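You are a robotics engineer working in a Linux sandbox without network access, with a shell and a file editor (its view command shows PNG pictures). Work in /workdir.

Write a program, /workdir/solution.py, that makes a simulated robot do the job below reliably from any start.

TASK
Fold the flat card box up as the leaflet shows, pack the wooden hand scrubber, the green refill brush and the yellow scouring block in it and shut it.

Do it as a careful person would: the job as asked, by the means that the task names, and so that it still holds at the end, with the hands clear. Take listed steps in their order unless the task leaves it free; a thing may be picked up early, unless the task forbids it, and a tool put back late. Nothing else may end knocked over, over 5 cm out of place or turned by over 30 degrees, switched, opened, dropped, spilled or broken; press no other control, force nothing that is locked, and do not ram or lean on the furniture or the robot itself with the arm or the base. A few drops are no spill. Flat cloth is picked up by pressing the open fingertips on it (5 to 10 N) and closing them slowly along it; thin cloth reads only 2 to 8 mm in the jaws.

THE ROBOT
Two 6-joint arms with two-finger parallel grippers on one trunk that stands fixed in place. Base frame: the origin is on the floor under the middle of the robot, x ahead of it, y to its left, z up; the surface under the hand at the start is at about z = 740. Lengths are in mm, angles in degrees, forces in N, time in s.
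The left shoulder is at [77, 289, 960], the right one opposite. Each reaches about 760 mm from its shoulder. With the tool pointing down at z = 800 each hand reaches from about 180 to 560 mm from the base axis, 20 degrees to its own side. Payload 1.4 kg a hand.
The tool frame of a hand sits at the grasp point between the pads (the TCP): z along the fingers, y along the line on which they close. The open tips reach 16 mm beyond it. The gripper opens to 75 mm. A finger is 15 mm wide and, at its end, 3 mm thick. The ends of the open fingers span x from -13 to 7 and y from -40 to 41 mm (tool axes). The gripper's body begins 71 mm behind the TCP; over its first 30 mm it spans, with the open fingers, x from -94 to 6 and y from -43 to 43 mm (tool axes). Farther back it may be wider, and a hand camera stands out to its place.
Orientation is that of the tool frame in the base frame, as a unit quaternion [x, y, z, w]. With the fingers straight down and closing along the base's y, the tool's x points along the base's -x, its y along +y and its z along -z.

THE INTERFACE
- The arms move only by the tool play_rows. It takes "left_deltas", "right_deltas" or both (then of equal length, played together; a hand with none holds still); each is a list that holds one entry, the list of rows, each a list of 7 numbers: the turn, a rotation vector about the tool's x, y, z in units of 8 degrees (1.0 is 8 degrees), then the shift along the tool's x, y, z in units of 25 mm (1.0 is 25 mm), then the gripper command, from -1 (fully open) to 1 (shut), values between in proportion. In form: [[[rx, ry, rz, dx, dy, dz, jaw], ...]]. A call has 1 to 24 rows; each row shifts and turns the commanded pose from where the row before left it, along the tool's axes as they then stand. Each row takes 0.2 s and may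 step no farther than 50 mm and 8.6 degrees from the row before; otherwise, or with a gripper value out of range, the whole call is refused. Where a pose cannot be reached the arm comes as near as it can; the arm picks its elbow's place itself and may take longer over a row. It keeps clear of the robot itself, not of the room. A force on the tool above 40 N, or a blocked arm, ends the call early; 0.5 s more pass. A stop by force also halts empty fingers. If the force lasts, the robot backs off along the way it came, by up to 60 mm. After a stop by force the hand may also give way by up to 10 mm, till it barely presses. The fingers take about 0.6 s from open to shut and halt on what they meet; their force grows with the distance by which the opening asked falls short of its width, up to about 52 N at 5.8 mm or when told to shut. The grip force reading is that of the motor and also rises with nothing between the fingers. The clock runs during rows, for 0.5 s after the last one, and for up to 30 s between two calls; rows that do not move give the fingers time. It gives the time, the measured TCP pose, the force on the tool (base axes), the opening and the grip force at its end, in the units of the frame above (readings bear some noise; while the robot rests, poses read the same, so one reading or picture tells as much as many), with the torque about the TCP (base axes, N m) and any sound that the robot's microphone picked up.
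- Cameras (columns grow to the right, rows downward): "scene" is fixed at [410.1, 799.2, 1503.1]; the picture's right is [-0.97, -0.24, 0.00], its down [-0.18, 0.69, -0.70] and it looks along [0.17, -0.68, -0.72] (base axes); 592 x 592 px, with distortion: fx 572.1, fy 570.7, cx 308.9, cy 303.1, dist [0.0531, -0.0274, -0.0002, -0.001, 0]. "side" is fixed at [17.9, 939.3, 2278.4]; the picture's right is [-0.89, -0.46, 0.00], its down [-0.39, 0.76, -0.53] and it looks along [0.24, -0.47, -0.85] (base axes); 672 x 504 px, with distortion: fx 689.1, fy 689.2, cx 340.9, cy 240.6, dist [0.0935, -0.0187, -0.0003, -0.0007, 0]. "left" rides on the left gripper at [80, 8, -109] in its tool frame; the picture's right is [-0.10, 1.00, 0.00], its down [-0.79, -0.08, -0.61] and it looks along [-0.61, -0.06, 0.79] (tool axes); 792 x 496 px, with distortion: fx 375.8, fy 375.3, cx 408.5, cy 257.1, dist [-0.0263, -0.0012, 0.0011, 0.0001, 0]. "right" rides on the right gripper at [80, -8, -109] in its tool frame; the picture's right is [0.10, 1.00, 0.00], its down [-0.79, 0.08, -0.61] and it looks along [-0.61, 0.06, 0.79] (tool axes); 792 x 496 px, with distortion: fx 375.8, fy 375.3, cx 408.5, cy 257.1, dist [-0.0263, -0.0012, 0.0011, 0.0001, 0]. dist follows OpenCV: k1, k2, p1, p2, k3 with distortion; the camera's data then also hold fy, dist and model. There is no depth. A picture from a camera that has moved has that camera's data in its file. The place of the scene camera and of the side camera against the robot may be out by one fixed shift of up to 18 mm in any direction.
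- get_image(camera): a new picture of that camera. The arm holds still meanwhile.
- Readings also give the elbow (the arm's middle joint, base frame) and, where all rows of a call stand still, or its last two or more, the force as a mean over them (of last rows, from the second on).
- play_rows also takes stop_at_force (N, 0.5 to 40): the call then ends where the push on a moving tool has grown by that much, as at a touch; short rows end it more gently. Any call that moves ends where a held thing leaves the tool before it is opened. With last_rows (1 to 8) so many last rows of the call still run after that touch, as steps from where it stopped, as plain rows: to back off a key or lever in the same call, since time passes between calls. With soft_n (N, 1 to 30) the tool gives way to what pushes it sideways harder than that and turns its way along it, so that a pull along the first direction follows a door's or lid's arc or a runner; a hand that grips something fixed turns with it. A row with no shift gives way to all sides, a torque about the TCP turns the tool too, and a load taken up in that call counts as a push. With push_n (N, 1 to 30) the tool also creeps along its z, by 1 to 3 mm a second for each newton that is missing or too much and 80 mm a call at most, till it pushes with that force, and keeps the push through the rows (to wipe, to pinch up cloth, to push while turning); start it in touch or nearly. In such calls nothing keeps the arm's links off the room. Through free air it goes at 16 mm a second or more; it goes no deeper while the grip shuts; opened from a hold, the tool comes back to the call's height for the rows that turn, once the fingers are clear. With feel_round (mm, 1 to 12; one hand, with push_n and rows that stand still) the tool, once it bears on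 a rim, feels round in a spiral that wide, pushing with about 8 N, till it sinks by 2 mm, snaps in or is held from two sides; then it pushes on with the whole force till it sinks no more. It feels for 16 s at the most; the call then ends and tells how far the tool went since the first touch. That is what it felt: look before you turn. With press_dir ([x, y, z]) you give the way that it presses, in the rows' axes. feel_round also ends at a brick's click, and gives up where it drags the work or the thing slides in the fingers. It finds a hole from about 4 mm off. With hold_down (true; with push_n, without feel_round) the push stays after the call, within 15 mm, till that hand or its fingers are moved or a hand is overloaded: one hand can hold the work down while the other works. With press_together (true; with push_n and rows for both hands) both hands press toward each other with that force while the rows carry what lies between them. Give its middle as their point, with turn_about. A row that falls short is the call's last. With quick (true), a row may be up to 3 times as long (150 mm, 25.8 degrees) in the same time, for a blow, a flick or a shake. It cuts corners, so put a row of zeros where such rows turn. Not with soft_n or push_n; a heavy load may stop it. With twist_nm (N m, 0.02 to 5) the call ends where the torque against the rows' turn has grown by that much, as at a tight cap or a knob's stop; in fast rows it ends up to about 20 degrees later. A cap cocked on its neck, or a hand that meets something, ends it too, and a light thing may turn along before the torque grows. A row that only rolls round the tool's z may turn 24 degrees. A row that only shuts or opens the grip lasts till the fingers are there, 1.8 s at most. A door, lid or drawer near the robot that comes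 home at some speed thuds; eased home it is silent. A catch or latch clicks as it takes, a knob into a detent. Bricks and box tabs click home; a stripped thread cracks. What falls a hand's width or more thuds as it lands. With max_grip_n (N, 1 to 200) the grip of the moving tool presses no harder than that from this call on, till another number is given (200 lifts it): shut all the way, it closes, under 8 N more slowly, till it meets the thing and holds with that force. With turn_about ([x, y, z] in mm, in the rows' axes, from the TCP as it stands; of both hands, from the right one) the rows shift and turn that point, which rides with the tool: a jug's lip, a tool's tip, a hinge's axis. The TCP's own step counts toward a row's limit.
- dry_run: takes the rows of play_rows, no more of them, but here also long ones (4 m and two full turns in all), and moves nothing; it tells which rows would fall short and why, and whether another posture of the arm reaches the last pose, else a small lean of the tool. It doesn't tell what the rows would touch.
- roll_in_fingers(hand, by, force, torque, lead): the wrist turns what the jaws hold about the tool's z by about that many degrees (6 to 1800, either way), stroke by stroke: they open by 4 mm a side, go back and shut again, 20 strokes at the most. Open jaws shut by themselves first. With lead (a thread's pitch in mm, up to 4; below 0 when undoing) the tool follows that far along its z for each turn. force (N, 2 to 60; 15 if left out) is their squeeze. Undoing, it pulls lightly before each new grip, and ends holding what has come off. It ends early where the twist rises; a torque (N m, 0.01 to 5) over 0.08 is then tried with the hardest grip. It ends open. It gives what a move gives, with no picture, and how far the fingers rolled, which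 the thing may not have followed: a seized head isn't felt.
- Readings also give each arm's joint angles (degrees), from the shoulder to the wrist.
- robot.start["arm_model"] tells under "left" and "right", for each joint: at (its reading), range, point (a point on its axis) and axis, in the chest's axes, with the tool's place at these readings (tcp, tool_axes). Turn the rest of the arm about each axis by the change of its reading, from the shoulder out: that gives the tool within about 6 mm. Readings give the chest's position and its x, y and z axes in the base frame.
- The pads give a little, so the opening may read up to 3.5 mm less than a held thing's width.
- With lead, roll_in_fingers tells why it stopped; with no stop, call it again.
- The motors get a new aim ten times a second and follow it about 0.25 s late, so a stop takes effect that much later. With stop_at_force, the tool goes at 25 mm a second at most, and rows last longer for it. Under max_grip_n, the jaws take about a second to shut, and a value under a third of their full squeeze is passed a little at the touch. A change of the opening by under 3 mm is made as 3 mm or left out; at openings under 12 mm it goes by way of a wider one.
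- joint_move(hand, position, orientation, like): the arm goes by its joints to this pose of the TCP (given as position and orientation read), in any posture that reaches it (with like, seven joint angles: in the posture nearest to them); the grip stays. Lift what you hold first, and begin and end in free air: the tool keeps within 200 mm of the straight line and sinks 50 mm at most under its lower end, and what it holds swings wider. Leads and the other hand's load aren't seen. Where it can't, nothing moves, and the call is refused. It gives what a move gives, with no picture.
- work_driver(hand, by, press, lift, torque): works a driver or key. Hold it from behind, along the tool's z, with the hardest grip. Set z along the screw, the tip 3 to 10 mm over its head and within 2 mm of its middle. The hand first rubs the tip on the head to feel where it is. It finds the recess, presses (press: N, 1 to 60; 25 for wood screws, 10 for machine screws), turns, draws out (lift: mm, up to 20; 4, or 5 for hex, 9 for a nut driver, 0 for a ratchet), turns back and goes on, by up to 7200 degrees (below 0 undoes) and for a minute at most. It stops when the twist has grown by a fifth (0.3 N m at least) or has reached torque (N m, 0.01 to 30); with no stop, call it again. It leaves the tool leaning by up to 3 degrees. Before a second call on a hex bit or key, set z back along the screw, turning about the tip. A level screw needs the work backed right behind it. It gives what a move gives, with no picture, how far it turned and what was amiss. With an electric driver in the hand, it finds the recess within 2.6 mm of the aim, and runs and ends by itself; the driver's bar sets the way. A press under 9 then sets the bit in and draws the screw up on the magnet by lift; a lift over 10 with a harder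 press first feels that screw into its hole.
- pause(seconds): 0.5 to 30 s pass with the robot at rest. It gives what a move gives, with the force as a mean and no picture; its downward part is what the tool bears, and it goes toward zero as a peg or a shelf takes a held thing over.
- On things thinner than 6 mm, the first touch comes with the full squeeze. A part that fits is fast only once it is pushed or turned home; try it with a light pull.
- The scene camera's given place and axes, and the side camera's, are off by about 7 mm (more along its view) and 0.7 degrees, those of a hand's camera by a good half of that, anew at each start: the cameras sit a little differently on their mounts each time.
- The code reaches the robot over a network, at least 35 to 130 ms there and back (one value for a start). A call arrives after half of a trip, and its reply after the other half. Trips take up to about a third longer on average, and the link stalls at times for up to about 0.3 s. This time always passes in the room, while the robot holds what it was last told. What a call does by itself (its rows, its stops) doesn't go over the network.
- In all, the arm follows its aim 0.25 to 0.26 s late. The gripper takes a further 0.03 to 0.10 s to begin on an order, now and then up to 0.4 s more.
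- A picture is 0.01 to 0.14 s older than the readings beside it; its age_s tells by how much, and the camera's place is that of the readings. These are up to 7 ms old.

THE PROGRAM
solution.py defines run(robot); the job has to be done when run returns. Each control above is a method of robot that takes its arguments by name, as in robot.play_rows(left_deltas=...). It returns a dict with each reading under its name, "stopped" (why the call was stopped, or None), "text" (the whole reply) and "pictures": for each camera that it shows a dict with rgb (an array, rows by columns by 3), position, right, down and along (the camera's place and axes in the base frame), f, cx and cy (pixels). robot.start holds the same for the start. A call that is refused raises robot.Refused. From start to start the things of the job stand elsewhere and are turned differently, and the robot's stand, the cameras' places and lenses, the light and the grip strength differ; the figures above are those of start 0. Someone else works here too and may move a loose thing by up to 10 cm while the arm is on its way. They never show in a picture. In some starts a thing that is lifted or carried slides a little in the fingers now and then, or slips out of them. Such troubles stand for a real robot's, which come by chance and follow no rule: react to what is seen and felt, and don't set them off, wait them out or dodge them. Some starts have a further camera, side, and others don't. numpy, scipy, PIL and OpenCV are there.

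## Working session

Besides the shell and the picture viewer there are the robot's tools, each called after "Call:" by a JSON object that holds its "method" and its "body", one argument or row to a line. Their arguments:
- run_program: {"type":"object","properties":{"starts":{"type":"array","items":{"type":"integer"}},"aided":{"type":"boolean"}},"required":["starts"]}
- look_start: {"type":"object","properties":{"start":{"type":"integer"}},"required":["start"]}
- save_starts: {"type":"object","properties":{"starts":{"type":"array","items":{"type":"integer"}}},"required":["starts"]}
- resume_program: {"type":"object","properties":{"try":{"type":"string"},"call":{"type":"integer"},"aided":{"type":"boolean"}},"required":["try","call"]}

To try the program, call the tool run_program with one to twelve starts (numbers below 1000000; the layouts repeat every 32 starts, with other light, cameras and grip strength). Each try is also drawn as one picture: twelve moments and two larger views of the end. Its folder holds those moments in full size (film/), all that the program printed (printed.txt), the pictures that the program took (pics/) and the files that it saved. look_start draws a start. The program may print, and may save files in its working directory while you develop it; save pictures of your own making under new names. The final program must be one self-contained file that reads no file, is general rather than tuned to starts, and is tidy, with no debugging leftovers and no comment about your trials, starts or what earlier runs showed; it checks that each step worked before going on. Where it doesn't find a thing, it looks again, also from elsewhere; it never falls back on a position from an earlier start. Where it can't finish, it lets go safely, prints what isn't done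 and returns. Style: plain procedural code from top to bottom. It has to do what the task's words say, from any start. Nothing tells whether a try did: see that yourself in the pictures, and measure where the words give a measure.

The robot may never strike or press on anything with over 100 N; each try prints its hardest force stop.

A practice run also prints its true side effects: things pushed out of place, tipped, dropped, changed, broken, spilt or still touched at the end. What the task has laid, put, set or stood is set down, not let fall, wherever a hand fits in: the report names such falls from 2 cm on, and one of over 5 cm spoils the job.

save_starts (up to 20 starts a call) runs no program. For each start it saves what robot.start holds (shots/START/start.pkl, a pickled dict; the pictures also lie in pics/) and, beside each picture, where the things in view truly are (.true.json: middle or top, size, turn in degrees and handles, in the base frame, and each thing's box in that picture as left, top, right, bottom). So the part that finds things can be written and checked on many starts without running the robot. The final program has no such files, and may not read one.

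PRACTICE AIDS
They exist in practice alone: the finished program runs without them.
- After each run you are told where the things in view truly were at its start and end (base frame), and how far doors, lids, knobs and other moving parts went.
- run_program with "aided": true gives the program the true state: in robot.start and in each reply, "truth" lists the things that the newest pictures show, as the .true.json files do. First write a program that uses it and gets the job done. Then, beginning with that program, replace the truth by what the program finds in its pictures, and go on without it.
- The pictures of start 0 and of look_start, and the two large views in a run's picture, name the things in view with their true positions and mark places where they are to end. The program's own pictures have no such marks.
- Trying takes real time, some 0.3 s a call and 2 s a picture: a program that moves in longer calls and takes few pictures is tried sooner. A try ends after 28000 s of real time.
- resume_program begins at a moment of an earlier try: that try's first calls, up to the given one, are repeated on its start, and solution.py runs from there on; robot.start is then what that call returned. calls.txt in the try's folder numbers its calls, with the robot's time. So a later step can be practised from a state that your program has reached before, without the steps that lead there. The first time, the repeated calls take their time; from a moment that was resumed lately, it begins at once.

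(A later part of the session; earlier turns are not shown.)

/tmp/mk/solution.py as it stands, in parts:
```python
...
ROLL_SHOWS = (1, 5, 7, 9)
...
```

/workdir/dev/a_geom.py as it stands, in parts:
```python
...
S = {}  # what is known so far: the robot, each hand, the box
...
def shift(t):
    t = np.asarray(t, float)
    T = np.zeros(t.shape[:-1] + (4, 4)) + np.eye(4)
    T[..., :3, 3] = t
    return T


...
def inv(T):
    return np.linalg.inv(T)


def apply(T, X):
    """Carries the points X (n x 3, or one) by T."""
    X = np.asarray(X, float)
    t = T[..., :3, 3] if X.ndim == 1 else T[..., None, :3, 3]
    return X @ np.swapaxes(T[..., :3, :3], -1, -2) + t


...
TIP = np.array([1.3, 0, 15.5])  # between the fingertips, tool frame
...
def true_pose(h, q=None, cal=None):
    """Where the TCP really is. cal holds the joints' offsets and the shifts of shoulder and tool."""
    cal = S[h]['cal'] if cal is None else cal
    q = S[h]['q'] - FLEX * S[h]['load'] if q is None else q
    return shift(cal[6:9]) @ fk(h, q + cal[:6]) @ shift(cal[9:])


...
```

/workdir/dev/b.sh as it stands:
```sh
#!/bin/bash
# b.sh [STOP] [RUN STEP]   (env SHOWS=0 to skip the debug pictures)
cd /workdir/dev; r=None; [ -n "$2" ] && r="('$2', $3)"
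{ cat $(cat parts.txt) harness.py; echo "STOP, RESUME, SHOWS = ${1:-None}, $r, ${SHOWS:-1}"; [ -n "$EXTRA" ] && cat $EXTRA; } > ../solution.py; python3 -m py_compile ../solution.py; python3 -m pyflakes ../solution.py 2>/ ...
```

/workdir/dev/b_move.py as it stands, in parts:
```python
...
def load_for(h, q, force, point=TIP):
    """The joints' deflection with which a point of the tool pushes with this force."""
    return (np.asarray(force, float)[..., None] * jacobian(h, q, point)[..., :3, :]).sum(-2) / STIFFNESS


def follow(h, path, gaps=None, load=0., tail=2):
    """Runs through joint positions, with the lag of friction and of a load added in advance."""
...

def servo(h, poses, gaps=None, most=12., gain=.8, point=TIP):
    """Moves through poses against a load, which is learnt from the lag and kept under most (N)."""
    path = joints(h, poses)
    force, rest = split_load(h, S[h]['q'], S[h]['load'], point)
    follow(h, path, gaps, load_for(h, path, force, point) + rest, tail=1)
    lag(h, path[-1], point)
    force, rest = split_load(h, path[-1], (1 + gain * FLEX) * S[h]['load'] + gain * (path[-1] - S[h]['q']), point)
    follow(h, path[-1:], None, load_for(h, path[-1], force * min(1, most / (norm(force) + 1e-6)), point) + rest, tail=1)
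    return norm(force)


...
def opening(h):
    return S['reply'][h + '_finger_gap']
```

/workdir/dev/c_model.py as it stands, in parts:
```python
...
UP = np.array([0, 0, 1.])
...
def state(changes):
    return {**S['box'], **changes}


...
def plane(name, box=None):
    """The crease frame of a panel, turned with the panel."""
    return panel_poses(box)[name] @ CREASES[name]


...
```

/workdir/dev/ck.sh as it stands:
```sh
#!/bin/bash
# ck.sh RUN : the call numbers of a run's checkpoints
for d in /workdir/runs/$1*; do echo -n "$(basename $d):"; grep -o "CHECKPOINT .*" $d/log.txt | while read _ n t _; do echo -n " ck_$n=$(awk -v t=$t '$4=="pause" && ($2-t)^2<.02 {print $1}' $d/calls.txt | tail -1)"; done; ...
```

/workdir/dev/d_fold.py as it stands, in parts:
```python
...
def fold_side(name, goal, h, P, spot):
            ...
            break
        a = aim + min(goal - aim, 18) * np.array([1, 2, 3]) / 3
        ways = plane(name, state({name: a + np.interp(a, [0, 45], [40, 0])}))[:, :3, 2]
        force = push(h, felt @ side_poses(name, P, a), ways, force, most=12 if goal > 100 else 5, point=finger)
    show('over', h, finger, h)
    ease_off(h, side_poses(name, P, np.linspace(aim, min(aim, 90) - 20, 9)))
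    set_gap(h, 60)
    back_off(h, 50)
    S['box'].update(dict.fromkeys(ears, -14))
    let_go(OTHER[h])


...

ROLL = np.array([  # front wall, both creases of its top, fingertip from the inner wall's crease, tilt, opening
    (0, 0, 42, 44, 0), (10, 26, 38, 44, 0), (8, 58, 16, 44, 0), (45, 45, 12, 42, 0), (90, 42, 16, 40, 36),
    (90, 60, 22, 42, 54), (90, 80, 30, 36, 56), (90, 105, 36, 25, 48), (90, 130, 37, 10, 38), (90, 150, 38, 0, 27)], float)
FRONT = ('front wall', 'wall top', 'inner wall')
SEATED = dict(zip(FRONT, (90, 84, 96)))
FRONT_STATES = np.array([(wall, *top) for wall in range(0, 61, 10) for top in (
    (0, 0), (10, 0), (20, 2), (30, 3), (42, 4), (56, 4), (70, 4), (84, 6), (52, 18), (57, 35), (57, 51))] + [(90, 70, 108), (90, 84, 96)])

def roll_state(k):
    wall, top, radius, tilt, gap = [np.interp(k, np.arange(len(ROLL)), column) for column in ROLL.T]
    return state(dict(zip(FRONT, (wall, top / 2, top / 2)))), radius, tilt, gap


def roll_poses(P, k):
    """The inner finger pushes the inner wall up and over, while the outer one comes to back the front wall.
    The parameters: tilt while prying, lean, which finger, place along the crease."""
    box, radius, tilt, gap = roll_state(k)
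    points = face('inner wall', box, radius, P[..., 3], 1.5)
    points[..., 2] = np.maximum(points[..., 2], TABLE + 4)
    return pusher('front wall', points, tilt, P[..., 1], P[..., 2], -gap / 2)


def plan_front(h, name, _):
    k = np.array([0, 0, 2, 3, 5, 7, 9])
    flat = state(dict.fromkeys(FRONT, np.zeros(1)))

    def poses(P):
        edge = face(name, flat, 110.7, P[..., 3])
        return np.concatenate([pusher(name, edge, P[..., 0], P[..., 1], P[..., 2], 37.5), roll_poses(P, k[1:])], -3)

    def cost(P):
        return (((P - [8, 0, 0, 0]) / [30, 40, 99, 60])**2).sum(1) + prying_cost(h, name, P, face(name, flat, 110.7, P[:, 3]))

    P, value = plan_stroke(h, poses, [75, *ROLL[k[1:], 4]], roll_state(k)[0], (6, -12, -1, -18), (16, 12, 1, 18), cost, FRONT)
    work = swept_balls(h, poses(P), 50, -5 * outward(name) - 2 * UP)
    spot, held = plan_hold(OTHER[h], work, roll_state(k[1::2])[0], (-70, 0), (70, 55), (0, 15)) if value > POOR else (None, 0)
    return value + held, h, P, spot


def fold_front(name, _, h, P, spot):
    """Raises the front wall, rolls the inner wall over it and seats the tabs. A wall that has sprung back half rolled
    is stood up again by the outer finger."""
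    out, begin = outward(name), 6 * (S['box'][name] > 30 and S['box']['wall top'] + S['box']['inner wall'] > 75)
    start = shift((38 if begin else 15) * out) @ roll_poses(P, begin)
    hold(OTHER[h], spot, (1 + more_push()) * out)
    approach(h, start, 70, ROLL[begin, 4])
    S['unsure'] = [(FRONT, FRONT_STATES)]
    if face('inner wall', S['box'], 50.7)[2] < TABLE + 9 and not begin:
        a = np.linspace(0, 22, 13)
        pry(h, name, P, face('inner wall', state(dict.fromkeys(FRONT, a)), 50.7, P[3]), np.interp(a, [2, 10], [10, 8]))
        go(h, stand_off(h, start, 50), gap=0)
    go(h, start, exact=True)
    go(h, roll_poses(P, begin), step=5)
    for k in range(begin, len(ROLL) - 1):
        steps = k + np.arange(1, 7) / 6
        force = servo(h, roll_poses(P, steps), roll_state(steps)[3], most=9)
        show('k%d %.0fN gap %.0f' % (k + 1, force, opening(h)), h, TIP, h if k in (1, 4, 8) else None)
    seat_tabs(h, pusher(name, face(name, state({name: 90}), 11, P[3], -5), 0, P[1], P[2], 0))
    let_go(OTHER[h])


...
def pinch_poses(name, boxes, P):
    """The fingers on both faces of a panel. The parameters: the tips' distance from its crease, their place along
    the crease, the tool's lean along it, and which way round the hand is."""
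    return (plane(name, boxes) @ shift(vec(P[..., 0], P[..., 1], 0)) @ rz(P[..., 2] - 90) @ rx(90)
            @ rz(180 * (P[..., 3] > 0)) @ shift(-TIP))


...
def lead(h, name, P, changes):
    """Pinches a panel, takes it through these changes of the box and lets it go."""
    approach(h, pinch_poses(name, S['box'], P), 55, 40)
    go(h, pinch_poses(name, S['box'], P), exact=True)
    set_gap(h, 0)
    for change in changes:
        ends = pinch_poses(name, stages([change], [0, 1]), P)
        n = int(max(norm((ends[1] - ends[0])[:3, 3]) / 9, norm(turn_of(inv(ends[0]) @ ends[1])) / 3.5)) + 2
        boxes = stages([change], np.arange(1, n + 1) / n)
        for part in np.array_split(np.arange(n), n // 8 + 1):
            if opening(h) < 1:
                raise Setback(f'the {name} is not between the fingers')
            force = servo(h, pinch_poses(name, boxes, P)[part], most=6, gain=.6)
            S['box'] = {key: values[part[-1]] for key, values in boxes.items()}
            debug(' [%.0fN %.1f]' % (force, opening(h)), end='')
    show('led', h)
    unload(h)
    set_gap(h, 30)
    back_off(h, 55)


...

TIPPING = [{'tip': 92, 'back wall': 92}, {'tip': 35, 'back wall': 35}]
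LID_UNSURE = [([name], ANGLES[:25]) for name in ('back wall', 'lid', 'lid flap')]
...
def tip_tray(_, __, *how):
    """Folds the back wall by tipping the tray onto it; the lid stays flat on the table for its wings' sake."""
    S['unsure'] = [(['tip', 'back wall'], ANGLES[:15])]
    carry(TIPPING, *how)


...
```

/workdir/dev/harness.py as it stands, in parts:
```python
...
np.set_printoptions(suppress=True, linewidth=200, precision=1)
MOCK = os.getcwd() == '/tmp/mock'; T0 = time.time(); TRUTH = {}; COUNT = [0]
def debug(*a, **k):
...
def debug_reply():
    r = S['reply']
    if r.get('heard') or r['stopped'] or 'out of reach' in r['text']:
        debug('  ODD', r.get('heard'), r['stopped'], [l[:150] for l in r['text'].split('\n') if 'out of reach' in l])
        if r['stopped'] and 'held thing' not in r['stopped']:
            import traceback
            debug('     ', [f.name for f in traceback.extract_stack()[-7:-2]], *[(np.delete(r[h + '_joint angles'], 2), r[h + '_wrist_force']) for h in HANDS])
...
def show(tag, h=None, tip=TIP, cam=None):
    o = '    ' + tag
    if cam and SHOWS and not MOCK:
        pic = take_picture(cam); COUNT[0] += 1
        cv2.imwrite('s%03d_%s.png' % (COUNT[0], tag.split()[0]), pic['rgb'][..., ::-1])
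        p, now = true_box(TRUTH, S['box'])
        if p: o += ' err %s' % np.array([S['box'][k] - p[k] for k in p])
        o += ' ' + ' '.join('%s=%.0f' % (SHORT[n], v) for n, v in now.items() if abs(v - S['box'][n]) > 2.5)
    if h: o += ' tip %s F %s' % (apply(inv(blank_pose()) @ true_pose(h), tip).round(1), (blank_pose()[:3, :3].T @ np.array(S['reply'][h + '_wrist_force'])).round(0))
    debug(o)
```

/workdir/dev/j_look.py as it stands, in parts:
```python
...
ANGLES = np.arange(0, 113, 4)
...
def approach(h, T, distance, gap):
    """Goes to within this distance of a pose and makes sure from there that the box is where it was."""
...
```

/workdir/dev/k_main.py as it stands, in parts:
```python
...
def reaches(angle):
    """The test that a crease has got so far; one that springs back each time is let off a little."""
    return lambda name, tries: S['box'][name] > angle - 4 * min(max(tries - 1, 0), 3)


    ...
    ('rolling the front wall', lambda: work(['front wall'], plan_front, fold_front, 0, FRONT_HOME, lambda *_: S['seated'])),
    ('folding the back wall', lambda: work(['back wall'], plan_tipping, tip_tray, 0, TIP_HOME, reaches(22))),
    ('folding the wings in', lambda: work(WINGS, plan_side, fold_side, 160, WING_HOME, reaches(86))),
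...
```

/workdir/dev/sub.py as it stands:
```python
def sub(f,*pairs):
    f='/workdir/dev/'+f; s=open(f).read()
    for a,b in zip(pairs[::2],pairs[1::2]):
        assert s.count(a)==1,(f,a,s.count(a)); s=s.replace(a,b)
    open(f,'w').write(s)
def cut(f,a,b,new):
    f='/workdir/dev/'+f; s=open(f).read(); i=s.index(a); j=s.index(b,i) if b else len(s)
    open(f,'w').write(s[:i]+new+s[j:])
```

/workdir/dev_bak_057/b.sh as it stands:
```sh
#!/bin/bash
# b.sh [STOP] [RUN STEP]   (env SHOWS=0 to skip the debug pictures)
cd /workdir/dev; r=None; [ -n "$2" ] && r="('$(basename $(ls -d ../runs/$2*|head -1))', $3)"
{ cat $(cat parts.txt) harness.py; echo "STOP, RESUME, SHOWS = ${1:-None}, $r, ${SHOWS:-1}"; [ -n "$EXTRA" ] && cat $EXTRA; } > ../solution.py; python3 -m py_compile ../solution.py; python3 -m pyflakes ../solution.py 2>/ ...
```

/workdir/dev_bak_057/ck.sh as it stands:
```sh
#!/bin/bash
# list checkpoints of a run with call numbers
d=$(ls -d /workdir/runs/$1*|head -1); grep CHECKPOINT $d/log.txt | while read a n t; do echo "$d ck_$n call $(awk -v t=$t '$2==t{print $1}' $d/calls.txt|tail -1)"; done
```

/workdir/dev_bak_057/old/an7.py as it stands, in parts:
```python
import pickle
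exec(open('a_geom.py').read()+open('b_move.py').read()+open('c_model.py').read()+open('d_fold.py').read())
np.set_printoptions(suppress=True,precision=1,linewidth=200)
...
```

```bash
cd /workdir/runs; for s in 2 7; do echo "--- $s"; grep -n "" 058_start$s/log.txt | sed -n '/CHECKPOINT 5/,$p' | cut -c1-260 | head -90; done
```

```text
--- 2
138:CHECKPOINT 5 1025.5 real 1512 cpu 89
139:  in place right lid wing -5.76
140:  place [290 130 -92] -0.7
141:  route [383.3  92.    0.6] [290 130 -92] [ 0.7 -1.1  0.9] [77. 65. 55. 47. 40. 36. 33. 32. 33. 36. 40. 15.]
142:  carry left right side [ 30.   -0.6 -21.8  -0.1] 4 -0.03
143:  #52 glance left 50/80 at 385 90 1 err [ 3.3 -1.5 -0.1 -0.6]
144: [1N 2.1] [1N 2.1] [1N 2.1] [1N 2.1] [1N 2.1] [1N 2.1] [1N 2.1] [1N 2.1]    led tip [96.7 29.1 68.5] F [3. 6. 0.]
145:  #53 look 0.91 at 289 132 -92 err [ 0.4  0.2 -0.1  1. ] LS=90 RS=90 LF=86(90) RF=86(90) LB=92(88) RB=87 FW=90 WT=84 IW=96 BW=35
146:== left lid wing 160 left [   8.    -0.1    0.5 -212.6   37.9] -0.73
147:  #54 glance right 56/61 at 293 133 -92 err [ 4.3  0.6 -0.   1. ]
148:    holds tip [ 12.9 162.2   7. ] F [ 7. -3. 28.]
149:  #55 glance left 28/47 at 293 130 -92 err [ 4.5 -2.1  0.2  0.8]
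150:    table tip [-143.2  213.     0.6] F [1. 2. 8.]
151:    bears tip [-137.   212.7    0.6] F [-13.  -8.   2.]
152:    pried err [ 4.5 -2.1  0.2  0.7] LB=88 LW=20 tip [-156.6  208.3   29.6] F [-1.  6. -2.]
153:    table tip [-142.   214.2    2.5] F [ 2. -8.  6.]
154:    bears tip [-118.2  210.8    3.7] F [-3.  2. -2.]
155: [6 3.0N r26] [30 2.2N r34] [43 2.9N r31] [53 3.6N r31] [60 4.6N r30] [77 5.0N r30] [99 4.4N r32] [123 3.4N r31] [143 2.9N r31] [166 2.5N r32]    over err [ 4.4 -2.1  0.   0.7] LB=88 LW=167 tip [-61.9 212.   12.7] F [-1.  7.  1.]
156:  #58 look 0.84 at 291 133 -92 err [ 2.6  0.1 -0.3  0.1] LS=90 RS=90 LF=86(90) RF=86(90) LB=92(88) RB=87 FW=90 WT=84 IW=96 BW=35 LW=90
157:  in place right lid wing -1.16
158:  place [290 130 -92] -1.65
159:  place [ 290  170 -108] -0.51
160:  route [291.1 132.7 -92.1] [ 290  170 -108] [-7.6 10.3  6.8] [25. 30. 35. 35. 33. 31. 28. 26. 23. 17. 16. 13.]
161:  carry left left side [30.   0.1 17.9  1. ] 2 -0.02
162:  #59 glance left 78/88 at 288 132 -92 err [-0.3 -0.9  0.1  0.1]
163: [1N 2.1] [1N 2.1]    led tip [-95.7  29.5  69.3] F [-1.  4. -1.]
164:  #60 look 0.84 at 291 171 -107 err [1.9 1.1 0.1 0.4] LS=90 RS=90 LF=86(90) RF=86(90) LB=92(88) RB=87 FW=90 WT=84 IW=96 BW=35 LW=93
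165:== right lid wing 160 right [ 14.    6.9  -0.1 206.9  38.8] -0.52
166:  #61 glance left 58/60 at 292 167 -107 err [ 3.3 -3.3  0.5  0.4]
167:    holds tip [-16.1 175.1   3.5] F [-7. -5. 28.]
168:  #62 glance right 49/56 at 293 169 -108 err [ 4.3 -1.   0.2  0.3]
169:    table tip [142.2 205.9  -1.1] F [ 2. -1.  9.]
170:    bears tip [138.7 204.4  -1.9] F [17. -4.  1.]
171:    pried err [ 4.  -0.8  0.1  0.3] LB=88 RW=4 tip [156.7 205.7  25.9] F [-5.  4. -1.]
172:    table tip [144.7 205.7  -1.8] F [ 5. -4.  9.]
173:    bears tip [135.8 204.9  -1.9] F [ 8. -2.  2.]
174: [2 3.0N r44] [12 3.7N r42] [14 4.7N r41] [18 5.8N r41] [54 6.8N r36]PRINT the right hand is far off its path
175:  #64 look 0.90 at 290 169 -107 err [ 1.3 -0.7  0.6  0.3] LS=90 RS=90 LF=86(90) RF=86(90) LB=92(88) RB=87 FW=90 WT=84 IW=96 BW=35 LW=93 RW=41(44)
176:== right lid wing 160 right [  7.9  -0.2  -0.2 212.5  38.3] -0.21
177:  #65 glance left 58/67 at 292 165 -107 err [ 2.7 -4.2  0.6  0.1]
178:    holds tip [-18.2 159.7   5.1] F [-7. -3. 28.]
179:  #66 glance right 46/50 at 293 168 -107 err [ 3.5 -1.2  0.3  0.2]
180: [18 3.0N r37] [46 1.8N r33] [63 1.8N r32] [74 2.4N r31] [86 3.0N r31] [101 3.9N r32] [118 4.3N r29] [137 3.5N r31] [156 3.5N r31] [161 3.2N r32]    over err [ 3.7 -0.9  0.2  0.2] LB=88 RW=156 tip [ 62.9 212.   13.8] F [ 6. -4.  4.]
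181:  #68 look 0.91 at 290 168 -107 err [ 1.6 -0.8  0.7 -0.2] LS=90 RS=90 LF=86(90) RF=86(90) LB=92(88) RB=87 FW=90 WT=84 IW=96 BW=34 LW=92 RW=86
182:CHECKPOINT 6 1367.5 real 1972 cpu 111
183:  in place base -10.89
184:  place [390 110  -8] -0.49
185:  route [ 290.5  168.4 -107. ] [390 110  -8] [ 0.5 -1.  -0.7] [37. 59. 57. 53. 51. 50. 51. 55. 60. 68. 78. 90.]
186:  carry left left side [30.   0.  17.6  0.6] 4 -0.02
187:  #69 glance left 60/84 at 289 168 -108 err [-0.2 -0.8  0.2 -0.2]
188: [1N 2.1] [1N 2.1] [1N 2.1] [2N 2.1] [2N 2.1] [3N 2.1] [3N 2.1] [5N 2.1]    led tip [-95.4  32.   69.8] F [ 1.  4. 10.]
189:  #70 look 0.91 at 394 118 -6 err [ 3.4  1.7  0.2 -0.4] LS=90 RS=90 LF=86(90) RF=86(90) LB=92(88) RB=87 FW=90 WT=84 IW=96 BW=32 LW=88(91) RW=90
190:== base 0 left left side [30.  -0.2 -0.1 -0.5] -0.49
191:  #71 glance left 54/56 at 393 114 -7 err [ 2.3 -2.3 -0.2 -0.7]
192: [0N 2.1] [0N 2.1]    led tip [-95.3   1.   30.9] F [-0. -1. -1.]
193:  #72 look 0.93 at 396 115 -7 err [ 3.3 -1.   0.1] LS=90 RS=90 LF=86(90) RF=86 LB=92(88) RB=87 FW=90 WT=84 IW=96 BW=32 LW=88(91) RW=90
194:CHECKPOINT 7 1484.5 real 2128 cpu 130
195:== lid flap 0 left [18.  -2.6 30.   1. ] -0.45
196:  #73 glance right 61/62 at 397 115 -7 err [ 4.7 -0.4  0.1]
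197:    holds tip [21.9 -8.2  5.2] F [-2. -2. 24.]
198:  #74 glance left 146/161 at 396 115 -8 err [ 4.2 -1.  -1.5]
199: [0N 2.1] [1N 2.2] [2N 2.2] [4N 2.2] [3N 2.2] [3N 2.1] [3N 2.2] [4N 2.2]    led tip [  7.4 152.  190.3] F [ 1. -0. -1.]
200:  #75 look 0.96 at 397 115 -7 err [ 5.  -1.5 -0.2] LS=90 RS=90 LF=86(90) RF=86(90) LB=92(88) RB=87 FW=90 WT=84 IW=96 BW=39 LID=27 FL=45 LW=91 RW=89
201:CHECKPOINT 8 1558.5 real 2243 cpu 135
202:spot yellow scouring block 0 0
203:spot yellow scouring block 0.75 [ 543.1 -263.7]
204:spot yellow scouring block 0.97 [ 543.2 -261.3]
205:== pack yellow scouring block right [-10.   -0.6 -28.6 -55.4] -0.02
206:  glance at yellow scouring block 0.96 [0.8 1.2] -0.34865407309435054
207:    grip 44.7 tip [ 188.3 -354.9    6.9] F [ 4.  1. -0.]
208:  #76 glance right 44/51 at 399 115 -7 err [ 6.9 -1.3  0.4]
209:    set down, gap 44.7 tip [-40.6   5.8  10. ] F [0. 2. 4.]
210:    packed err [ 6.9 -1.3  0.4] LF=90 RF=90 LB=88 tip [-41.3  -0.   69.2] F [-0. -1. -2.]
211:spot green refill brush 0 0
212:spot green refill brush 0.92 [ 543.9 -175.5]
213:== pack green refill brush right [-23.5   0.4 164.   53.3] -0.09
214:  glance at green refill brush 0 0 0
215:    grip 0.0 tip [ 170.8 -271.9    7.8] F [ 1.  0. -1.]
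216:PRINT the green refill brush is not between the fingers
217:  #78 look 0.97 at 396 115 -7 err [ 3.8 -1.1  0.1] LS=90 RS=90 LF=86(90) RF=86 LB=92(88) RB=87 FW=90 WT=84 IW=96 BW=39 LID=27 FL=45 LW=89 RW=88
218:== lid 0 left [-7.4  0.6  0.1] [  0.    0.1   0.1 -29.8] -0.5
219:  #79 look 0.96 at 397 116 -7 err [ 4.6 -0.6  0.1] LS=90 RS=90 LF=86(90) RF=86 LB=92(88) RB=87 FW=90 WT=84 IW=96 BW=40 LID=25 FL=45 LW=88(91) RW=89
220:spot green refill brush 0 0
221:spot green refill brush 0.92 [ 554.5 -263.3]
222:== pack green refill brush right [-23.2   0.2  40.5  51.4] -0.08
223:  glance at green refill brush 0.93 [1.7 4.2] 67.23678512911557
224:    grip 43.5 tip [ 205.  -354.    13.8] F [ 3. -0. -2.]
225:  #80 glance right 36/51 at 399 115 -6 err [ 7.2 -1.9  0.6]
226:    set down, gap 43.1 tip [27.1 35.1 14.4] F [-0.  0.  7.]
227:    packed err [ 7.2 -1.9  0.6] RF=90 LB=88 tip [28.6 30.8 73.6] F [-1. -2. -2.]
--- 7
137:CHECKPOINT 5 925.0 real 1417 cpu 76
138:  in place right lid wing -2.66
139:  place [ 290  110 -100] -0.62
140:  route [375.8  94.3   1.1] [ 290  110 -100] [ 0.7 -1.1  0.9] [69. 58. 48. 40. 35. 32. 32. 33. 37. 42. 44. 23.]
141:  carry left right side [ 30.    0.8 -18.7  -0.2] 4 -0.02
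142:  #56 glance left 50/88 at 379 93 1 err [ 4.6  1.1  0.1 -0.8]
143: [0N 2.2] [0N 2.2] [1N 2.2] [1N 2.2] [1N 2.2] [2N 2.2] [3N 2.2] [4N 2.2]    led tip [97.8 33.3 69.2] F [0. 4. 8.]
144:  #57 look 0.87 at 298 109 -100 err [ 3.   1.4 -0.2  0.4] LS=90 RS=90 LF=86(90) RF=89 LB=91(88) RB=91(88) FW=90 WT=84(87) IW=96(92) BW=32
145:== left lid wing 160 left [   8.3   -1.6    0.8 -211.1   37.4] -0.61
146:  #58 glance right 64/65 at 302 110 -100 err [ 5.9  2.2 -0.4  0.4]
147:    holds tip [ 17.7 176.6   6.9] F [ 9. -1. 28.]
148:  #59 glance left 36/51 at 301 110 -100 err [ 5.2  2.5  0.  -0. ]
149:    table tip [-141.   212.8    1. ] F [-0.  4.  9.]
150:    bears tip [-134.9  212.1    2. ] F [-11.   3.   1.]
151:    pried err [ 5.2  2.3  0.1 -0. ] LB=88 RB=88 WT=87 IW=92 LW=15 tip [-157.3  204.2   27.9] F [ 1. -0. -1.]
152:TRAVEL tight left -9.923550868464616
153:    table tip [-144.1  216.1    2.7] F [ 0. -8.  6.]
154:    bears tip [-125.6  211.5    4. ] F [-5.  6. -2.]
155: [5 3.0N r34] [22 2.8N r32] [33 3.3N r31] [45 4.0N r31] [56 4.5N r30] [66 5.2N r31] [85 5.2N r31] [110 4.3N r32] [133 4.1N r30] [155 3.6N r31] [160 3.7N r31]    over err [ 5.2  2.2 -0.  -0. ] LB=88 RB=88 WT=87 IW=92 LW=160 tip [-64.1 210.2  15.2] F [-2.  1
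156:  #62 look 0.75 at 301 111 -100 err [ 4.9  2.1 -0.3 -0.1] LS=90 RS=90 LF=86(90) RF=89 LB=91(88) RB=91(88) FW=90 WT=84(87) IW=96(92) BW=32 LW=90
157:== right lid wing 160 right [ 11.2   7.1  -0.3 205.5  37.2] -0.57
158:  #63 glance left 50/54 at 299 107 -99 err [ 3.8 -1.7  0.5 -0.1]
159:    holds tip [-15.9 166.2   5. ] F [-6. -2. 26.]
160:  #64 glance right 48/52 at 301 107 -99 err [ 5.  -1.4  0.3 -0.1]
161:    table tip [142.8 204.4  -0. ] F [-1.  1.  9.]
162:    bears tip [136.6 201.9  -0.8] F [16. -7.  1.]
163:    pried err [ 5.  -1.   0.2 -0.2] LB=88 RB=88 WT=87 IW=92 RW=9 tip [156.  203.   26.6] F [-5.  6.  0.]
164:    table tip [144.4 204.6   0.1] F [ 3. -2.  8.]
165:    bears tip [130.8 202.3  -0.1] F [ 6. -2.  1.]
166: [3 3.0N r39] [16 3.3N r37] [24 4.2N r36] [32 5.2N r36] [50 5.3N r34] [74 4.9N r34] [97 4.3N r35] [119 3.4N r36] [137 3.5N r37] [155 3.6N r36] [159 3.8N r36]    over err [ 4.8 -0.9  0.3 -0.2] LB=88 RB=88 WT=87 IW=92 RW=159 tip [ 59.1 206.   15.6] F [-4.  4
167:  #67 look 0.84 at 298 108 -99 err [1.9 0.5 0.4 0.2] LS=90 RS=90 LF=86(90) RF=89 LB=91(88) RB=91(88) FW=90 WT=84(87) IW=96(92) BW=32 LW=90 RW=88
168:CHECKPOINT 6 1167.2 real 1752 cpu 90
169:  in place base -17.53
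170:  place [390 110  -8] -0.47
171:  route [298.4 108.4 -99.2] [390 110  -8] [ 0.5 -1.  -0.7] [53. 55. 51. 49. 48. 48. 50. 55. 61. 68. 73. 77.]
172:  carry left left side [30.  -1.4 13.4  0.5] 4 -0.01
173:  #68 glance left 55/81 at 296 109 -100 err [-0.8  1.3 -0.   0.2]
174: [0N 2.2] [1N 2.2] [1N 2.2] [1N 2.2] [2N 2.2] [2N 2.2] [2N 2.2] [3N 2.2]    led tip [-98.2  30.1  67. ] F [-0.  3.  4.]
175:  #69 look 0.86 at 390 115 -7 err [ 3.1  2.2  0.  -0.3] LS=90 RS=90 LF=86(90) RF=89 LB=91(88) RB=91 FW=90 WT=84(87) IW=96(92) BW=31 LW=88(90) RW=93
176:== base 0 left left side [30.  -0.2 -0.1 -0.5] -0.47
177:  #70 glance left 59/61 at 390 115 -7 err [ 3.5  1.8 -0.  -0.7]
178: [1N 2.2] [1N 2.2]    led tip [-97.5   2.   31.9] F [-3.  2.  3.]
179:  #71 look 0.91 at 390 117 -7 err [4.  1.8 0.3] LS=90 RS=90 LF=86(90) RF=89 LB=91(88) RB=91 FW=90 WT=84(87) IW=96(92) BW=32 LW=87(90) RW=92
180:CHECKPOINT 7 1277.2 real 1899 cpu 108
181:== lid flap 0 left [18.  -2.6 29.8  0.9] -0.58
182:  #72 glance right 87/90 at 392 116 -7 err [6.1 1.  0.3]
183:    holds tip [20.1 -5.8  8.9] F [-2. -3. 24.]
184:  #73 glance left 80/91 at 390 117 -8 err [ 3.7  2.2 -1.4]
185: [0N 2.2] [0N 2.2] [1N 2.2] [2N 2.2] [2N 2.3] [2N 2.2] [4N 2.2] [4N 2.2] [4N 2.3]    led tip [  6.4 151.3 189.7] F [-2.  2.  1.]
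186:  #74 look 0.85 at 391 117 -7 err [ 4.5  0.3 -0.1] LS=90 RS=90 LF=86(90) RF=89 LB=91(88) RB=91 FW=90 WT=84(87) IW=96(92) BW=40 LID=24 FL=46 LW=90 RW=92
187:CHECKPOINT 8 1351.5 real 2009 cpu 113
188:spot yellow scouring block 0 0
189:spot yellow scouring block 0.97 [ 468.2 -187.4]
190:== pack yellow scouring block right [-11.2  -1.   45.5 -24.3] -0.02
191:  glance at yellow scouring block 0.98 [2.8 5.7] 0.6720428955395014
192:    grip 44.6 tip [ 117.3 -287.4    9.9] F [ 1.  1. -1.]
193:  #75 glance right 49/54 at 391 118 -6 err [5.3 1.5 0.4]
194:    set down, gap 44.6 tip [-40.4   5.4  12.6] F [ 4.  6. 10.]
195:    packed err [5.3 1.4 0.4] LF=90 LB=88 RB=88 WT=87 IW=92 tip [-42.3   1.1  68.7] F [ 0. -1. -2.]
196:spot green refill brush 0 0
197:spot green refill brush 0.93 [ 408.9 -250.2]
198:== pack green refill brush right [-24.6   1.   -1.9  56.7] -0.1
199:  glance at green refill brush 0.91 [ 3.2 -0.6] -52.717991053074535
200:    grip 43.0 tip [  63.6 -363.4   13.2] F [ 0. -1. -1.]
201:  #77 glance right 46/61 at 392 118 -6 err [5.4 1.5 0.2]
202:    set down, gap 43.0 tip [26.4 36.2 16.8] F [2. 2. 8.]
203:    packed err [5.4 1.4 0.2] LB=88 RB=88 WT=87 IW=92 tip [26.6 31.7 70.6] F [-0. -0. -2.]
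204:spot wooden hand scrubber 0 0
205:spot wooden hand scrubber 0.97 [ 347.2 -308.2]
206:== pack wooden hand scrubber right [-17.7   1.9  35.6  53.1] -0.06
207:  glance at wooden hand scrubber 0.71 [2.9 3.6] -1.4436549854657117
208:    grip 31.1 tip [   5.5 -429.7   11.9] F [0. 0. 0.]
209:  #79 glance right 43/57 at 388 119 -6 err [1.8 2.1 0.3]
210:    set down, gap 31.1 tip [ 35.3 -19.3  13.9] F [1. 2. 9.]
211:    packed err [1.7 2.1 0.3] LF=90 LB=88 RB=88 WT=87 IW=92 tip [ 34.8 -23.8  68.3] F [-0. -1. -2.]
212:CHECKPOINT 9 1499.8 real 2180 cpu 118
213:== lid 0 left [-4.9  0.8 -0.1] [  0.    0.1   0.1 -29.8] -0.48
214:  #81 glance right 54/64 at 389 118 -7 err [2.8 1.5 0.2]
215:    holds tip [ -2.  -90.4   3.6] F [-2. -5. 21.]
216:  #82 glance left 50/73 at 390 115 -5 err [ 3.9 -2.1  1.3]
217: [k0.3 0.6N] [k0.7 0.8N] [k1.0 1.0N] [k1.3 1.1N] [k1.7 1.7N] [k2.0 2.3N]    lid err [5.5 9.8 0.6] LF=90 WT=87 IW=92 BW=90 LID=55 tip [-2.9 32.3 81.6] F [2. 2. 3.]
218:    k2.25 1.0N back [ 0.1 -1.9 -1.8] tip [ -0.9 -79.1 110.9] F [-2. -5.  2.]
219:    k2.50 1.9N back [ 0.1 -2.7 -1.6] tip [ -0.6 -76.6 105.7] F [-3. -5.  1.]
220:    k2.75 2.7N back [ 0.1 -3.2 -1.7] tip [ -0.3 -72.9 103.5] F [-1. -5.  2.]
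221:    k3.00 3.0N back [ 0.  -3.3 -1.8] err [4.4 7.8 0.5] WT=87 IW=92 BW=84 LID=67 FL=74 tip [  0.3 -71.4 101.9] F [-3. -6.  2.]
222:    k3.25 3.2N back [ 0.  -3.5 -1.9] tip [  0.8 -69.8  98.1] F [-5. -7.  2.]
223:    k3.50 3.8N back [ 0.  -3.8 -2. ] tip [  1.2 -67.2  94.6] F [-1. -5.  1.]
224:    k3.75 4.3N back [-0.  -4.1 -1.9] tip [  0.7 -65.5  90. ] F [-3. -7.  3.]
225:    k4.00 4.5N back [ 0.  -4.1 -1.9] err [4.  6.2 0.1] LF=90 WT=87 IW=92 BW=85 LID=70 FL=97 tip [  0.6 -63.1  88.7] F [-2. -5.  0.]
226:    k4.25 4.4N back [ 0.  -3.7 -1.9] tip [  0.7 -63.5  80.2] F [ 3. -2.  1.]
```

```bash
cd /workdir/dev; cat sub.py; cp -r /workdir/dev /workdir/dev_bak_058; cat > ed.py <<'EOF'
from sub import *
cut('d_fold.py', "ROLL = np.array([", "FRONT = ('front wall'", '''ROLL = np.array([  # angles of the three panels, fingertip from the inner wall's crease, tilt, opening
    (0, 0, 0, 42, 44, 0), (10, 13, 13, 38, 44, 0), (8, 29, 29, 16, 44, 0), (45, 23, 22, 12, 42, 0), (90, 30, 10, 11, 40, 36),
    (90, 52, 16, 14, 40, 38), (90, 72, 26, 15, 38, 31), (90, 88, 36, 16, 32, 27), (90, 98, 47, 17, 22, 21),
    (90, 98, 62, 21, 12, 17), (90, 98, 54, 38, 0, 27)], float)
''')
EOF
sed -n 1,10p sub.py
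```

```text
def sub(f,*pairs):
    f='/workdir/dev/'+f; s=open(f).read()
    for a,b in zip(pairs[::2],pairs[1::2]):
        assert s.count(a)==1,(f,a,s.count(a)); s=s.replace(a,b)
    open(f,'w').write(s)
def cut(f,a,b,new):
    f='/workdir/dev/'+f; s=open(f).read(); i=s.index(a); j=s.index(b,i) if b else len(s)
    open(f,'w').write(s[:i]+new+s[j:])
def sub(f,*pairs):
    f='/workdir/dev/'+f; s=open(f).read()
    for a,b in zip(pairs[::2],pairs[1::2]):
        assert s.count(a)==1,(f,a,s.count(a)); s=s.replace(a,b)
    open(f,'w').write(s)
def cut(f,a,b,new):
    f='/workdir/dev/'+f; s=open(f).read(); i=s.index(a); j=s.index(b,i) if b else len(s)
    open(f,'w').write(s[:i]+new+s[j:])
```

```bash
cd /workdir/dev; cat > ed.py <<'EOF'
from sub import *
cut('d_fold.py', "ROLL = np.array([", "FRONT = ('front wall'", '''ROLL = np.array([  # angles of the three panels, fingertip from the inner wall's crease, tilt, opening
    (0, 0, 0, 42, 44, 0), (10, 13, 13, 38, 44, 0), (8, 29, 29, 16, 44, 0), (45, 23, 22, 12, 42, 0),
    (90, 30, 10, 11, 40, 36), (90, 52, 16, 14, 40, 38), (90, 72, 26, 15, 38, 31), (90, 88, 36, 16, 32, 27),
    (90, 98, 47, 17, 22, 21), (90, 98, 62, 21, 12, 17), (90, 98, 54, 38, 0, 27)], float)
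''')
sub('d_fold.py', """    wall, top, radius, tilt, gap = [np.interp(k, np.arange(len(ROLL)), column) for column in ROLL.T]
    return state(dict(zip(FRONT, (wall, top / 2, top / 2)))), radius, tilt, gap
""", """    *angles, radius, tilt, gap = [np.interp(k, np.arange(len(ROLL)), column) for column in ROLL.T]
    return state(dict(zip(FRONT, angles))), radius, tilt, gap
""",
"(57, 35), (57, 51))] + [(90, 70, 108), (90, 84, 96)])", "(57, 35), (57, 51), (45, 66))]\n                        + [(90, 70, 108), (90, 84, 96)])",
"k = np.array([0, 0, 2, 3, 5, 7, 9])", "k = np.array([0, 0, 2, 3, 5, 7, 10])",
"[75, *ROLL[k[1:], 4]]", "[75, *ROLL[k[1:], 5]]",
"start = shift((38 if begin else 15) * out) @ roll_poses(P, begin)", "start = shift(40 * out + 7 * UP if begin else 15 * out) @ roll_poses(P, begin)",
"approach(h, start, 70, ROLL[begin, 4])", "approach(h, start, 70, ROLL[begin, 5])",
"roll_state(steps)[3], most=9)", "roll_state(steps)[3], most=9 if k < 4 else 14)",
"h if k in (1, 4, 8) else None)", "h if k in ROLL_SHOWS else None)",
"""    The parameters: tilt while prying, lean, which finger, place along the crease.\"\"\"
    box, radius""", """    It keeps near the inner wall's crease, or that would take all the bend and leave the tabs too high.
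    The parameters: tilt while prying, lean, which finger, place along the crease.\"\"\"
    box, radius""",
"""    S['box'].update(dict.fromkeys(ears, -14))
""", """    S['box'].update({name: max((aim - 18) * 2 / 3, 0), **dict.fromkeys(ears, -14)})
""",
"force = servo(h, pinch_poses(name, boxes, P)[part], most=6, gain=.6)", "force = servo(h, pinch_poses(name, boxes, P)[part], most=6, down=2.5, gain=.6)",
"TIPPING = [{'tip': 92, 'back wall': 92}, {'tip': 35, 'back wall': 35}]", """TIPPING = [{'tip': 94, 'back wall': 94}, {'tip': 38, 'back wall': 38}]
TIPPED = np.array([(tip * a, a) for tip in (0, 1) for a in ANGLES[:15]])  # the tray or the lid may be the one to lie""",
"S['unsure'] = [(['tip', 'back wall'], ANGLES[:15])]", "S['unsure'] = [(['tip', 'back wall'], TIPPED)]",
)
sub('b_move.py', "def servo(h, poses, gaps=None, most=12., gain=.8, point=TIP):", "def servo(h, poses, gaps=None, most=12., down=99., gain=.8, point=TIP):",
"kept under most (N).", "kept under most (N), downward\n    under down.",
"""    follow(h, path[-1:], None, load_for(h, path[-1], force * min(1, most""", """    force[2] = max(force[2], -down)
    follow(h, path[-1:], None, load_for(h, path[-1], force * min(1, most""")
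sub('k_main.py', "TIP_HOME, reaches(22))", "TIP_HOME, lambda *_: S['box']['tip'] > 20)")
sub('harness.py', "        if r['stopped'] and 'held thing' not in r['stopped']:", "        if 'thud' in str(r.get('heard')) or r['stopped'] and 'held thing' not in r['stopped']:",
"    if h: o += ' tip", """        if h and tag[0] == 'k' and 'inner wall' in now and not S['seated']:
            X = apply(inv(plane('inner wall', state(now))) @ true_pose(h), [TIP + [0, s * opening(h) / 2, 0] for s in (1, -1)])
            o += ' r,off %s' % X[X[:, 2].argmin() if opening(h) < 3 else np.abs(X[:, 2]).argmin(), ::2]
    if h: o += ' tip""",
"MOCK = os", "ROLL_SHOWS = (1, 3, 4, 5, 6, 7, 8, 9)\nMOCK = os")
EOF
python3 ed.py; mv j_look.py j_look.py.tmp; mv j_look.py.tmp j_look.py; ./b.sh 5 058 3; cat mock2.py; timeout 500 python3 mock2.py 058_start14 3 2>&1 | tail -50 | cut -c1-200
```

```text
# mock2.py RUN STEP : kinematic dry test of the steps after a checkpoint, every stroke assumed to work
import sys,os,time
sys.path.insert(0,'/workdir/dev')
from mock import Mock
os.makedirs('/tmp/mock',exist_ok=True); os.chdir('/tmp/mock')
g={}; exec(open(os.environ.get('SOL','/workdir/solution.py')).read(),g); S=g['S']
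g['RESUME']=(sys.argv[1],int(sys.argv[2])); g['SHOWS']=0; g['STOP']=None
g['show']=lambda *a,**k:None; g['checkpoint']=lambda n:print('CHECK',n,'cpu %.0f'%time.process_time(),'rows',m.rows)
dbg=g['debug']; g['debug']=lambda *a,**k:None if k else dbg(*a)
m=Mock(int(sys.argv[1].split('start')[1]),g)
held=[0]
pr=m.play_rows
def play(**k):
    r=pr(**k)
    for h in g['HANDS']:
        if h+'_deltas' in k: r[h+'_finger_gap']=max(r[h+'_finger_gap'],held[0])
    return r
m.play_rows=play
def wrap(name,gap=0,after=None):
    f=g[name]
    def w(*a,**k):
        held[0]=gap(*a) if callable(gap) else gap
        try: r=f(*a,**k)
        finally: held[0]=0
        if after: after(*a)
        return r
    g[name]=w
def look():
    S['loose'].update(n for names,_ in S['unsure'] for n in names); S['unsure']=[]
    for h in g['HANDS']: g['park'](h)
g['look']=look
g['approach']=lambda h,T,d,gap:g['travel'](h,g['joints'](h,g['stand_off'](h,T,d)),gap)
g['find_item']=lambda *a:[]; g['spot_item']=lambda *a:(0,None); g['take_view']=lambda h:None
wrap('lead',2); wrap('pack',lambda name,*a:g['ITEMS'][name][0])
wrap('fold_side',0,lambda name,*a:S['box'].update({name:88}))
wrap('fold_ear',0,lambda name,*a:S['box'].update({name:89,g['PANELS'][name][0]:74}))
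wrap('seat_tabs',9,lambda *a:(S['box'].update(g['SEATED']),S.update(seated=True)))
g['run'](m)
  in place front wall -13.73
  place [380 100   0] -0.84
  route [409.   97.7 -94.7] [380 100   0] [ 1.3 23.8 15.7] [65. 68. 68. 68. 51. 38. 30. 22. 22. 27. 20. 20.]
  carry right right side [ 30.  -11.3 -27.5  -0.9] 4 -0.06
== front wall 0 right [  8.5  12.   -1.  -15.2] -0.84
CHECK 4 cpu 8 rows 597
  in place back wall -1.25
  place [390 110 -35] -0.31
  route [380. 100.  -0.] [390 110 -35] [ 0.5 -1.  -0.7] [81. 78. 76. 74. 73. 71. 70. 70. 69. 69. 69. 70.]
  carry left left side [30.  -0.2 -0.1 -0.5] 2 -0.0
== back wall 0 left left side [ 30.  -45.   47.6   0.2] -0.31
CHECK 5 cpu 13 rows 843
  in place left lid wing -2.68
  place [ 290  110 -100] -0.7
  route [390. 110. -35.] [ 290  110 -100] [ 0.5 -1.  -0.7] [83. 78. 74. 70. 68. 66. 65. 65. 64. 65. 49. 32.]
  carry left left side [30.  -1.9 21.4  0.5] 4 -0.03
== left lid wing 160 left [   8.1   -2.3    0.7 -210.2   37. ] -0.7
== right lid wing 160 right [  9.5   2.8  -0.6 209.1  37.7] -0.5
CHECK 6 cpu 21 rows 1446
  in place base -13.33
  place [390 110  -8] -0.49
  route [ 290.  110. -100.] [390 110  -8] [ 0.5 -1.  -0.7] [53. 57. 54. 52. 51. 51. 53. 57. 63. 71. 80. 91.]
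  carry left left side [30.  -1.9 21.4  0.5] 4 -0.03
== base 0 left left side [30.  -0.2 -0.1 -0.5] -0.49
CHECK 7 cpu 33 rows 1667
== lid flap 0 left [18.   1.6 26.5  0.3] -0.53
CHECK 8 cpu 35 rows 1890
== pack yellow scouring block right [-11.2  -4.4  40.9  20.9] -0.07
  glance at yellow scouring block 0 0 0
== pack green refill brush right [-20.7   0.3  16.2  54. ] -0.07
  glance at green refill brush 0 0 0
== pack wooden hand scrubber right [-11.7   1.2 -16.6   6.3] -0.02
  glance at wooden hand scrubber 0 0 0
CHECK 9 cpu 37 rows 2217
== lid 0 left [-7.5  1.   0.3] [  0.    0.1   0.1 -29.8] -0.49
CHECK 10 cpu 39 rows 2550
```

```bash
cd /workdir/dev; sed -i "s/{'tip': 94, 'back wall': 94}/{'tip': 92, 'back wall': 92}/" d_fold.py; ./b.sh 5 058 3; ./ck.sh 058 | grep start14
```

```text
058_start14: ck_0=49 ck_1=225 ck_2=377 ck_3=414
```

Call:
{"method": "resume_program", "body": {
  "try": "058_start14",
  "call": 414,
  "aided": true
}}

```text
start 14: the program ran to its end; ended at 1079 s after 224 calls; force stops 0; side effects: none; picture: runs/059_start14/film.png
truly, at the start (base frame, mm): flat card box middle [431.0, 197.0, 741.0], turned 25.0 degrees; wooden hand scrubber middle [429.0, -173.0, 754.0], turned -68.0 degrees; flat card box inside top [430.0, 198.0, 743.0], turned 25.0 degrees; green refill brush middle [511.0, -150.0, 754.0], turned 108.0 degrees; yellow scouring block middle [591.0, -121.0, 754.0], turned -75.0 degrees; flat card box left side middle [319.0, 144.0, 741.0], turned to -0.0 degrees (shut 90.0, open 0.0); flat card box left front ear middle [363.0, 51.0, 741.0], turned to -0.0 degrees (shut 90.0, open 0.0); flat card box left back ear middle [276.0, 237.0, 741.0], turned to 0.0 degrees (shut 90.0, open 0.0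); flat card box front wall middle [475.0, 103.0, 741.0], turned to -0.0 degrees (shut 90.0, open 0.0); grey order tray middle [510.0, -147.0, 746.0], turned -72.0 degrees; flat card box wall top middle [488.0, 77.0, 741.0], turned to -0.0 degrees (shut 90.0, open 0.0); flat card box inner wall middle [500.0, 50.0, 741.0], turned to 0.0 degrees (shut 90.0, open 0.0); flat card box back wall middle [386.0, 290.0, 741.0], turned to -0.0 degrees (shut 90.0, open 0.0); flat card box left lid wing middle [242.0, 334.0, 741.0], turned to 0.0 degrees (shut 90.0, open 0.0); flat card box right side middle [542.0, 250.0, 741.0], turned to -0.0 degrees (shut 90.0, open 0.0); flat card box right front ear middle [586.0, 157.0, 741.0], turned to -0.0 degrees (shut 90.0, open 0.0)
truly, at the end (base frame, mm): flat card box middle [402.0, 124.0, 785.0], turned -35.0 degrees; wooden hand scrubber middle [426.0, -180.0, 754.0], turned -71.0 degrees; flat card box inside top [403.0, 126.0, 786.0], turned -35.0 degrees; green refill brush middle [509.0, -160.0, 754.0], turned 106.0 degrees; yellow scouring block middle [590.0, -134.0, 754.0], turned -77.0 degrees; flat card box left lid wing middle [421.0, 344.0, 742.0], turned to 0.6 degrees (shut 90.0, open 0.0); flat card box left side middle [332.0, 192.0, 807.0], turned to 90.6 degrees (shut 90.0, open 0.0); flat card box left back ear middle [392.0, 225.0, 764.0], turned to 86.7 degrees (shut 90.0, open 0.0); flat card box left front ear middle [321.0, 126.0, 849.0], turned to 89.6 degrees (shut 90.0, open 0.0); flat card box wall top middle [385.0, 100.0, 871.0], turned to 79.4 degrees (shut 90.0, open 0.0); flat card box lid middle [511.0, 277.0, 742.0], turned to -0.2 degrees (shut 90.0, open 0.0); flat card box lid flap middle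 [565.0, 353.0, 742.0], turned to 0.0 degrees (shut 90.0, open 0.0); flat card box inner wall middle [378.0, 90.0, 848.0], turned to 99.7 degrees (shut 90.0, open 0.0); flat card box back wall middle [454.0, 197.0, 742.0], turned to 35.1 degrees (shut 90.0, open 0.0); flat card box front wall middle [374.0, 85.0, 851.0], turned to 89.6 degrees (shut 90.0, open 0.0); flat card box right back ear middle [501.0, 147.0, 764.0], turned to 87.2 degrees (shut 90.0, open 0.0)
truly, parts that move: flat card box left side turns from 90 (shut) to 0 (open) degrees: -0 at the start, -0 to 147.6 on the way, 90.6 at the end; flat card box left front ear turns from 90 (shut) to 0 (open) degrees: -0 at the start, -28.5 to 159.2 on the way, 89.6 at the end; flat card box left back ear turns from 90 (shut) to 0 (open) degrees: 0 at the start, -28.4 to 159.7 on the way, 86.7 at the end; flat card box front wall turns from 90 (shut) to 0 (open) degrees: -0 at the start, -0 to 91.6 on the way, 89.6 at the end; flat card box wall top turns from 90 (shut) to 0 (open) degrees: -0 at the start, -0 to 98 on the way, 79.4 at the end; flat card box inner wall turns from 90 (shut) to 0 (open) degrees: 0 at the start, 0 to 110.1 on the way, 99.7 at the end; flat card box back wall turns from 90 (shut) to 0 (open) degrees: -0 at the start, -1.1 to 90.5 on the way, 35.1 at the end; flat card box left lid wing turns from 90 (shut) to 0 (open) degrees: 0 at the start, 0 to 0.6 on the way, 0.6 at the end
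```

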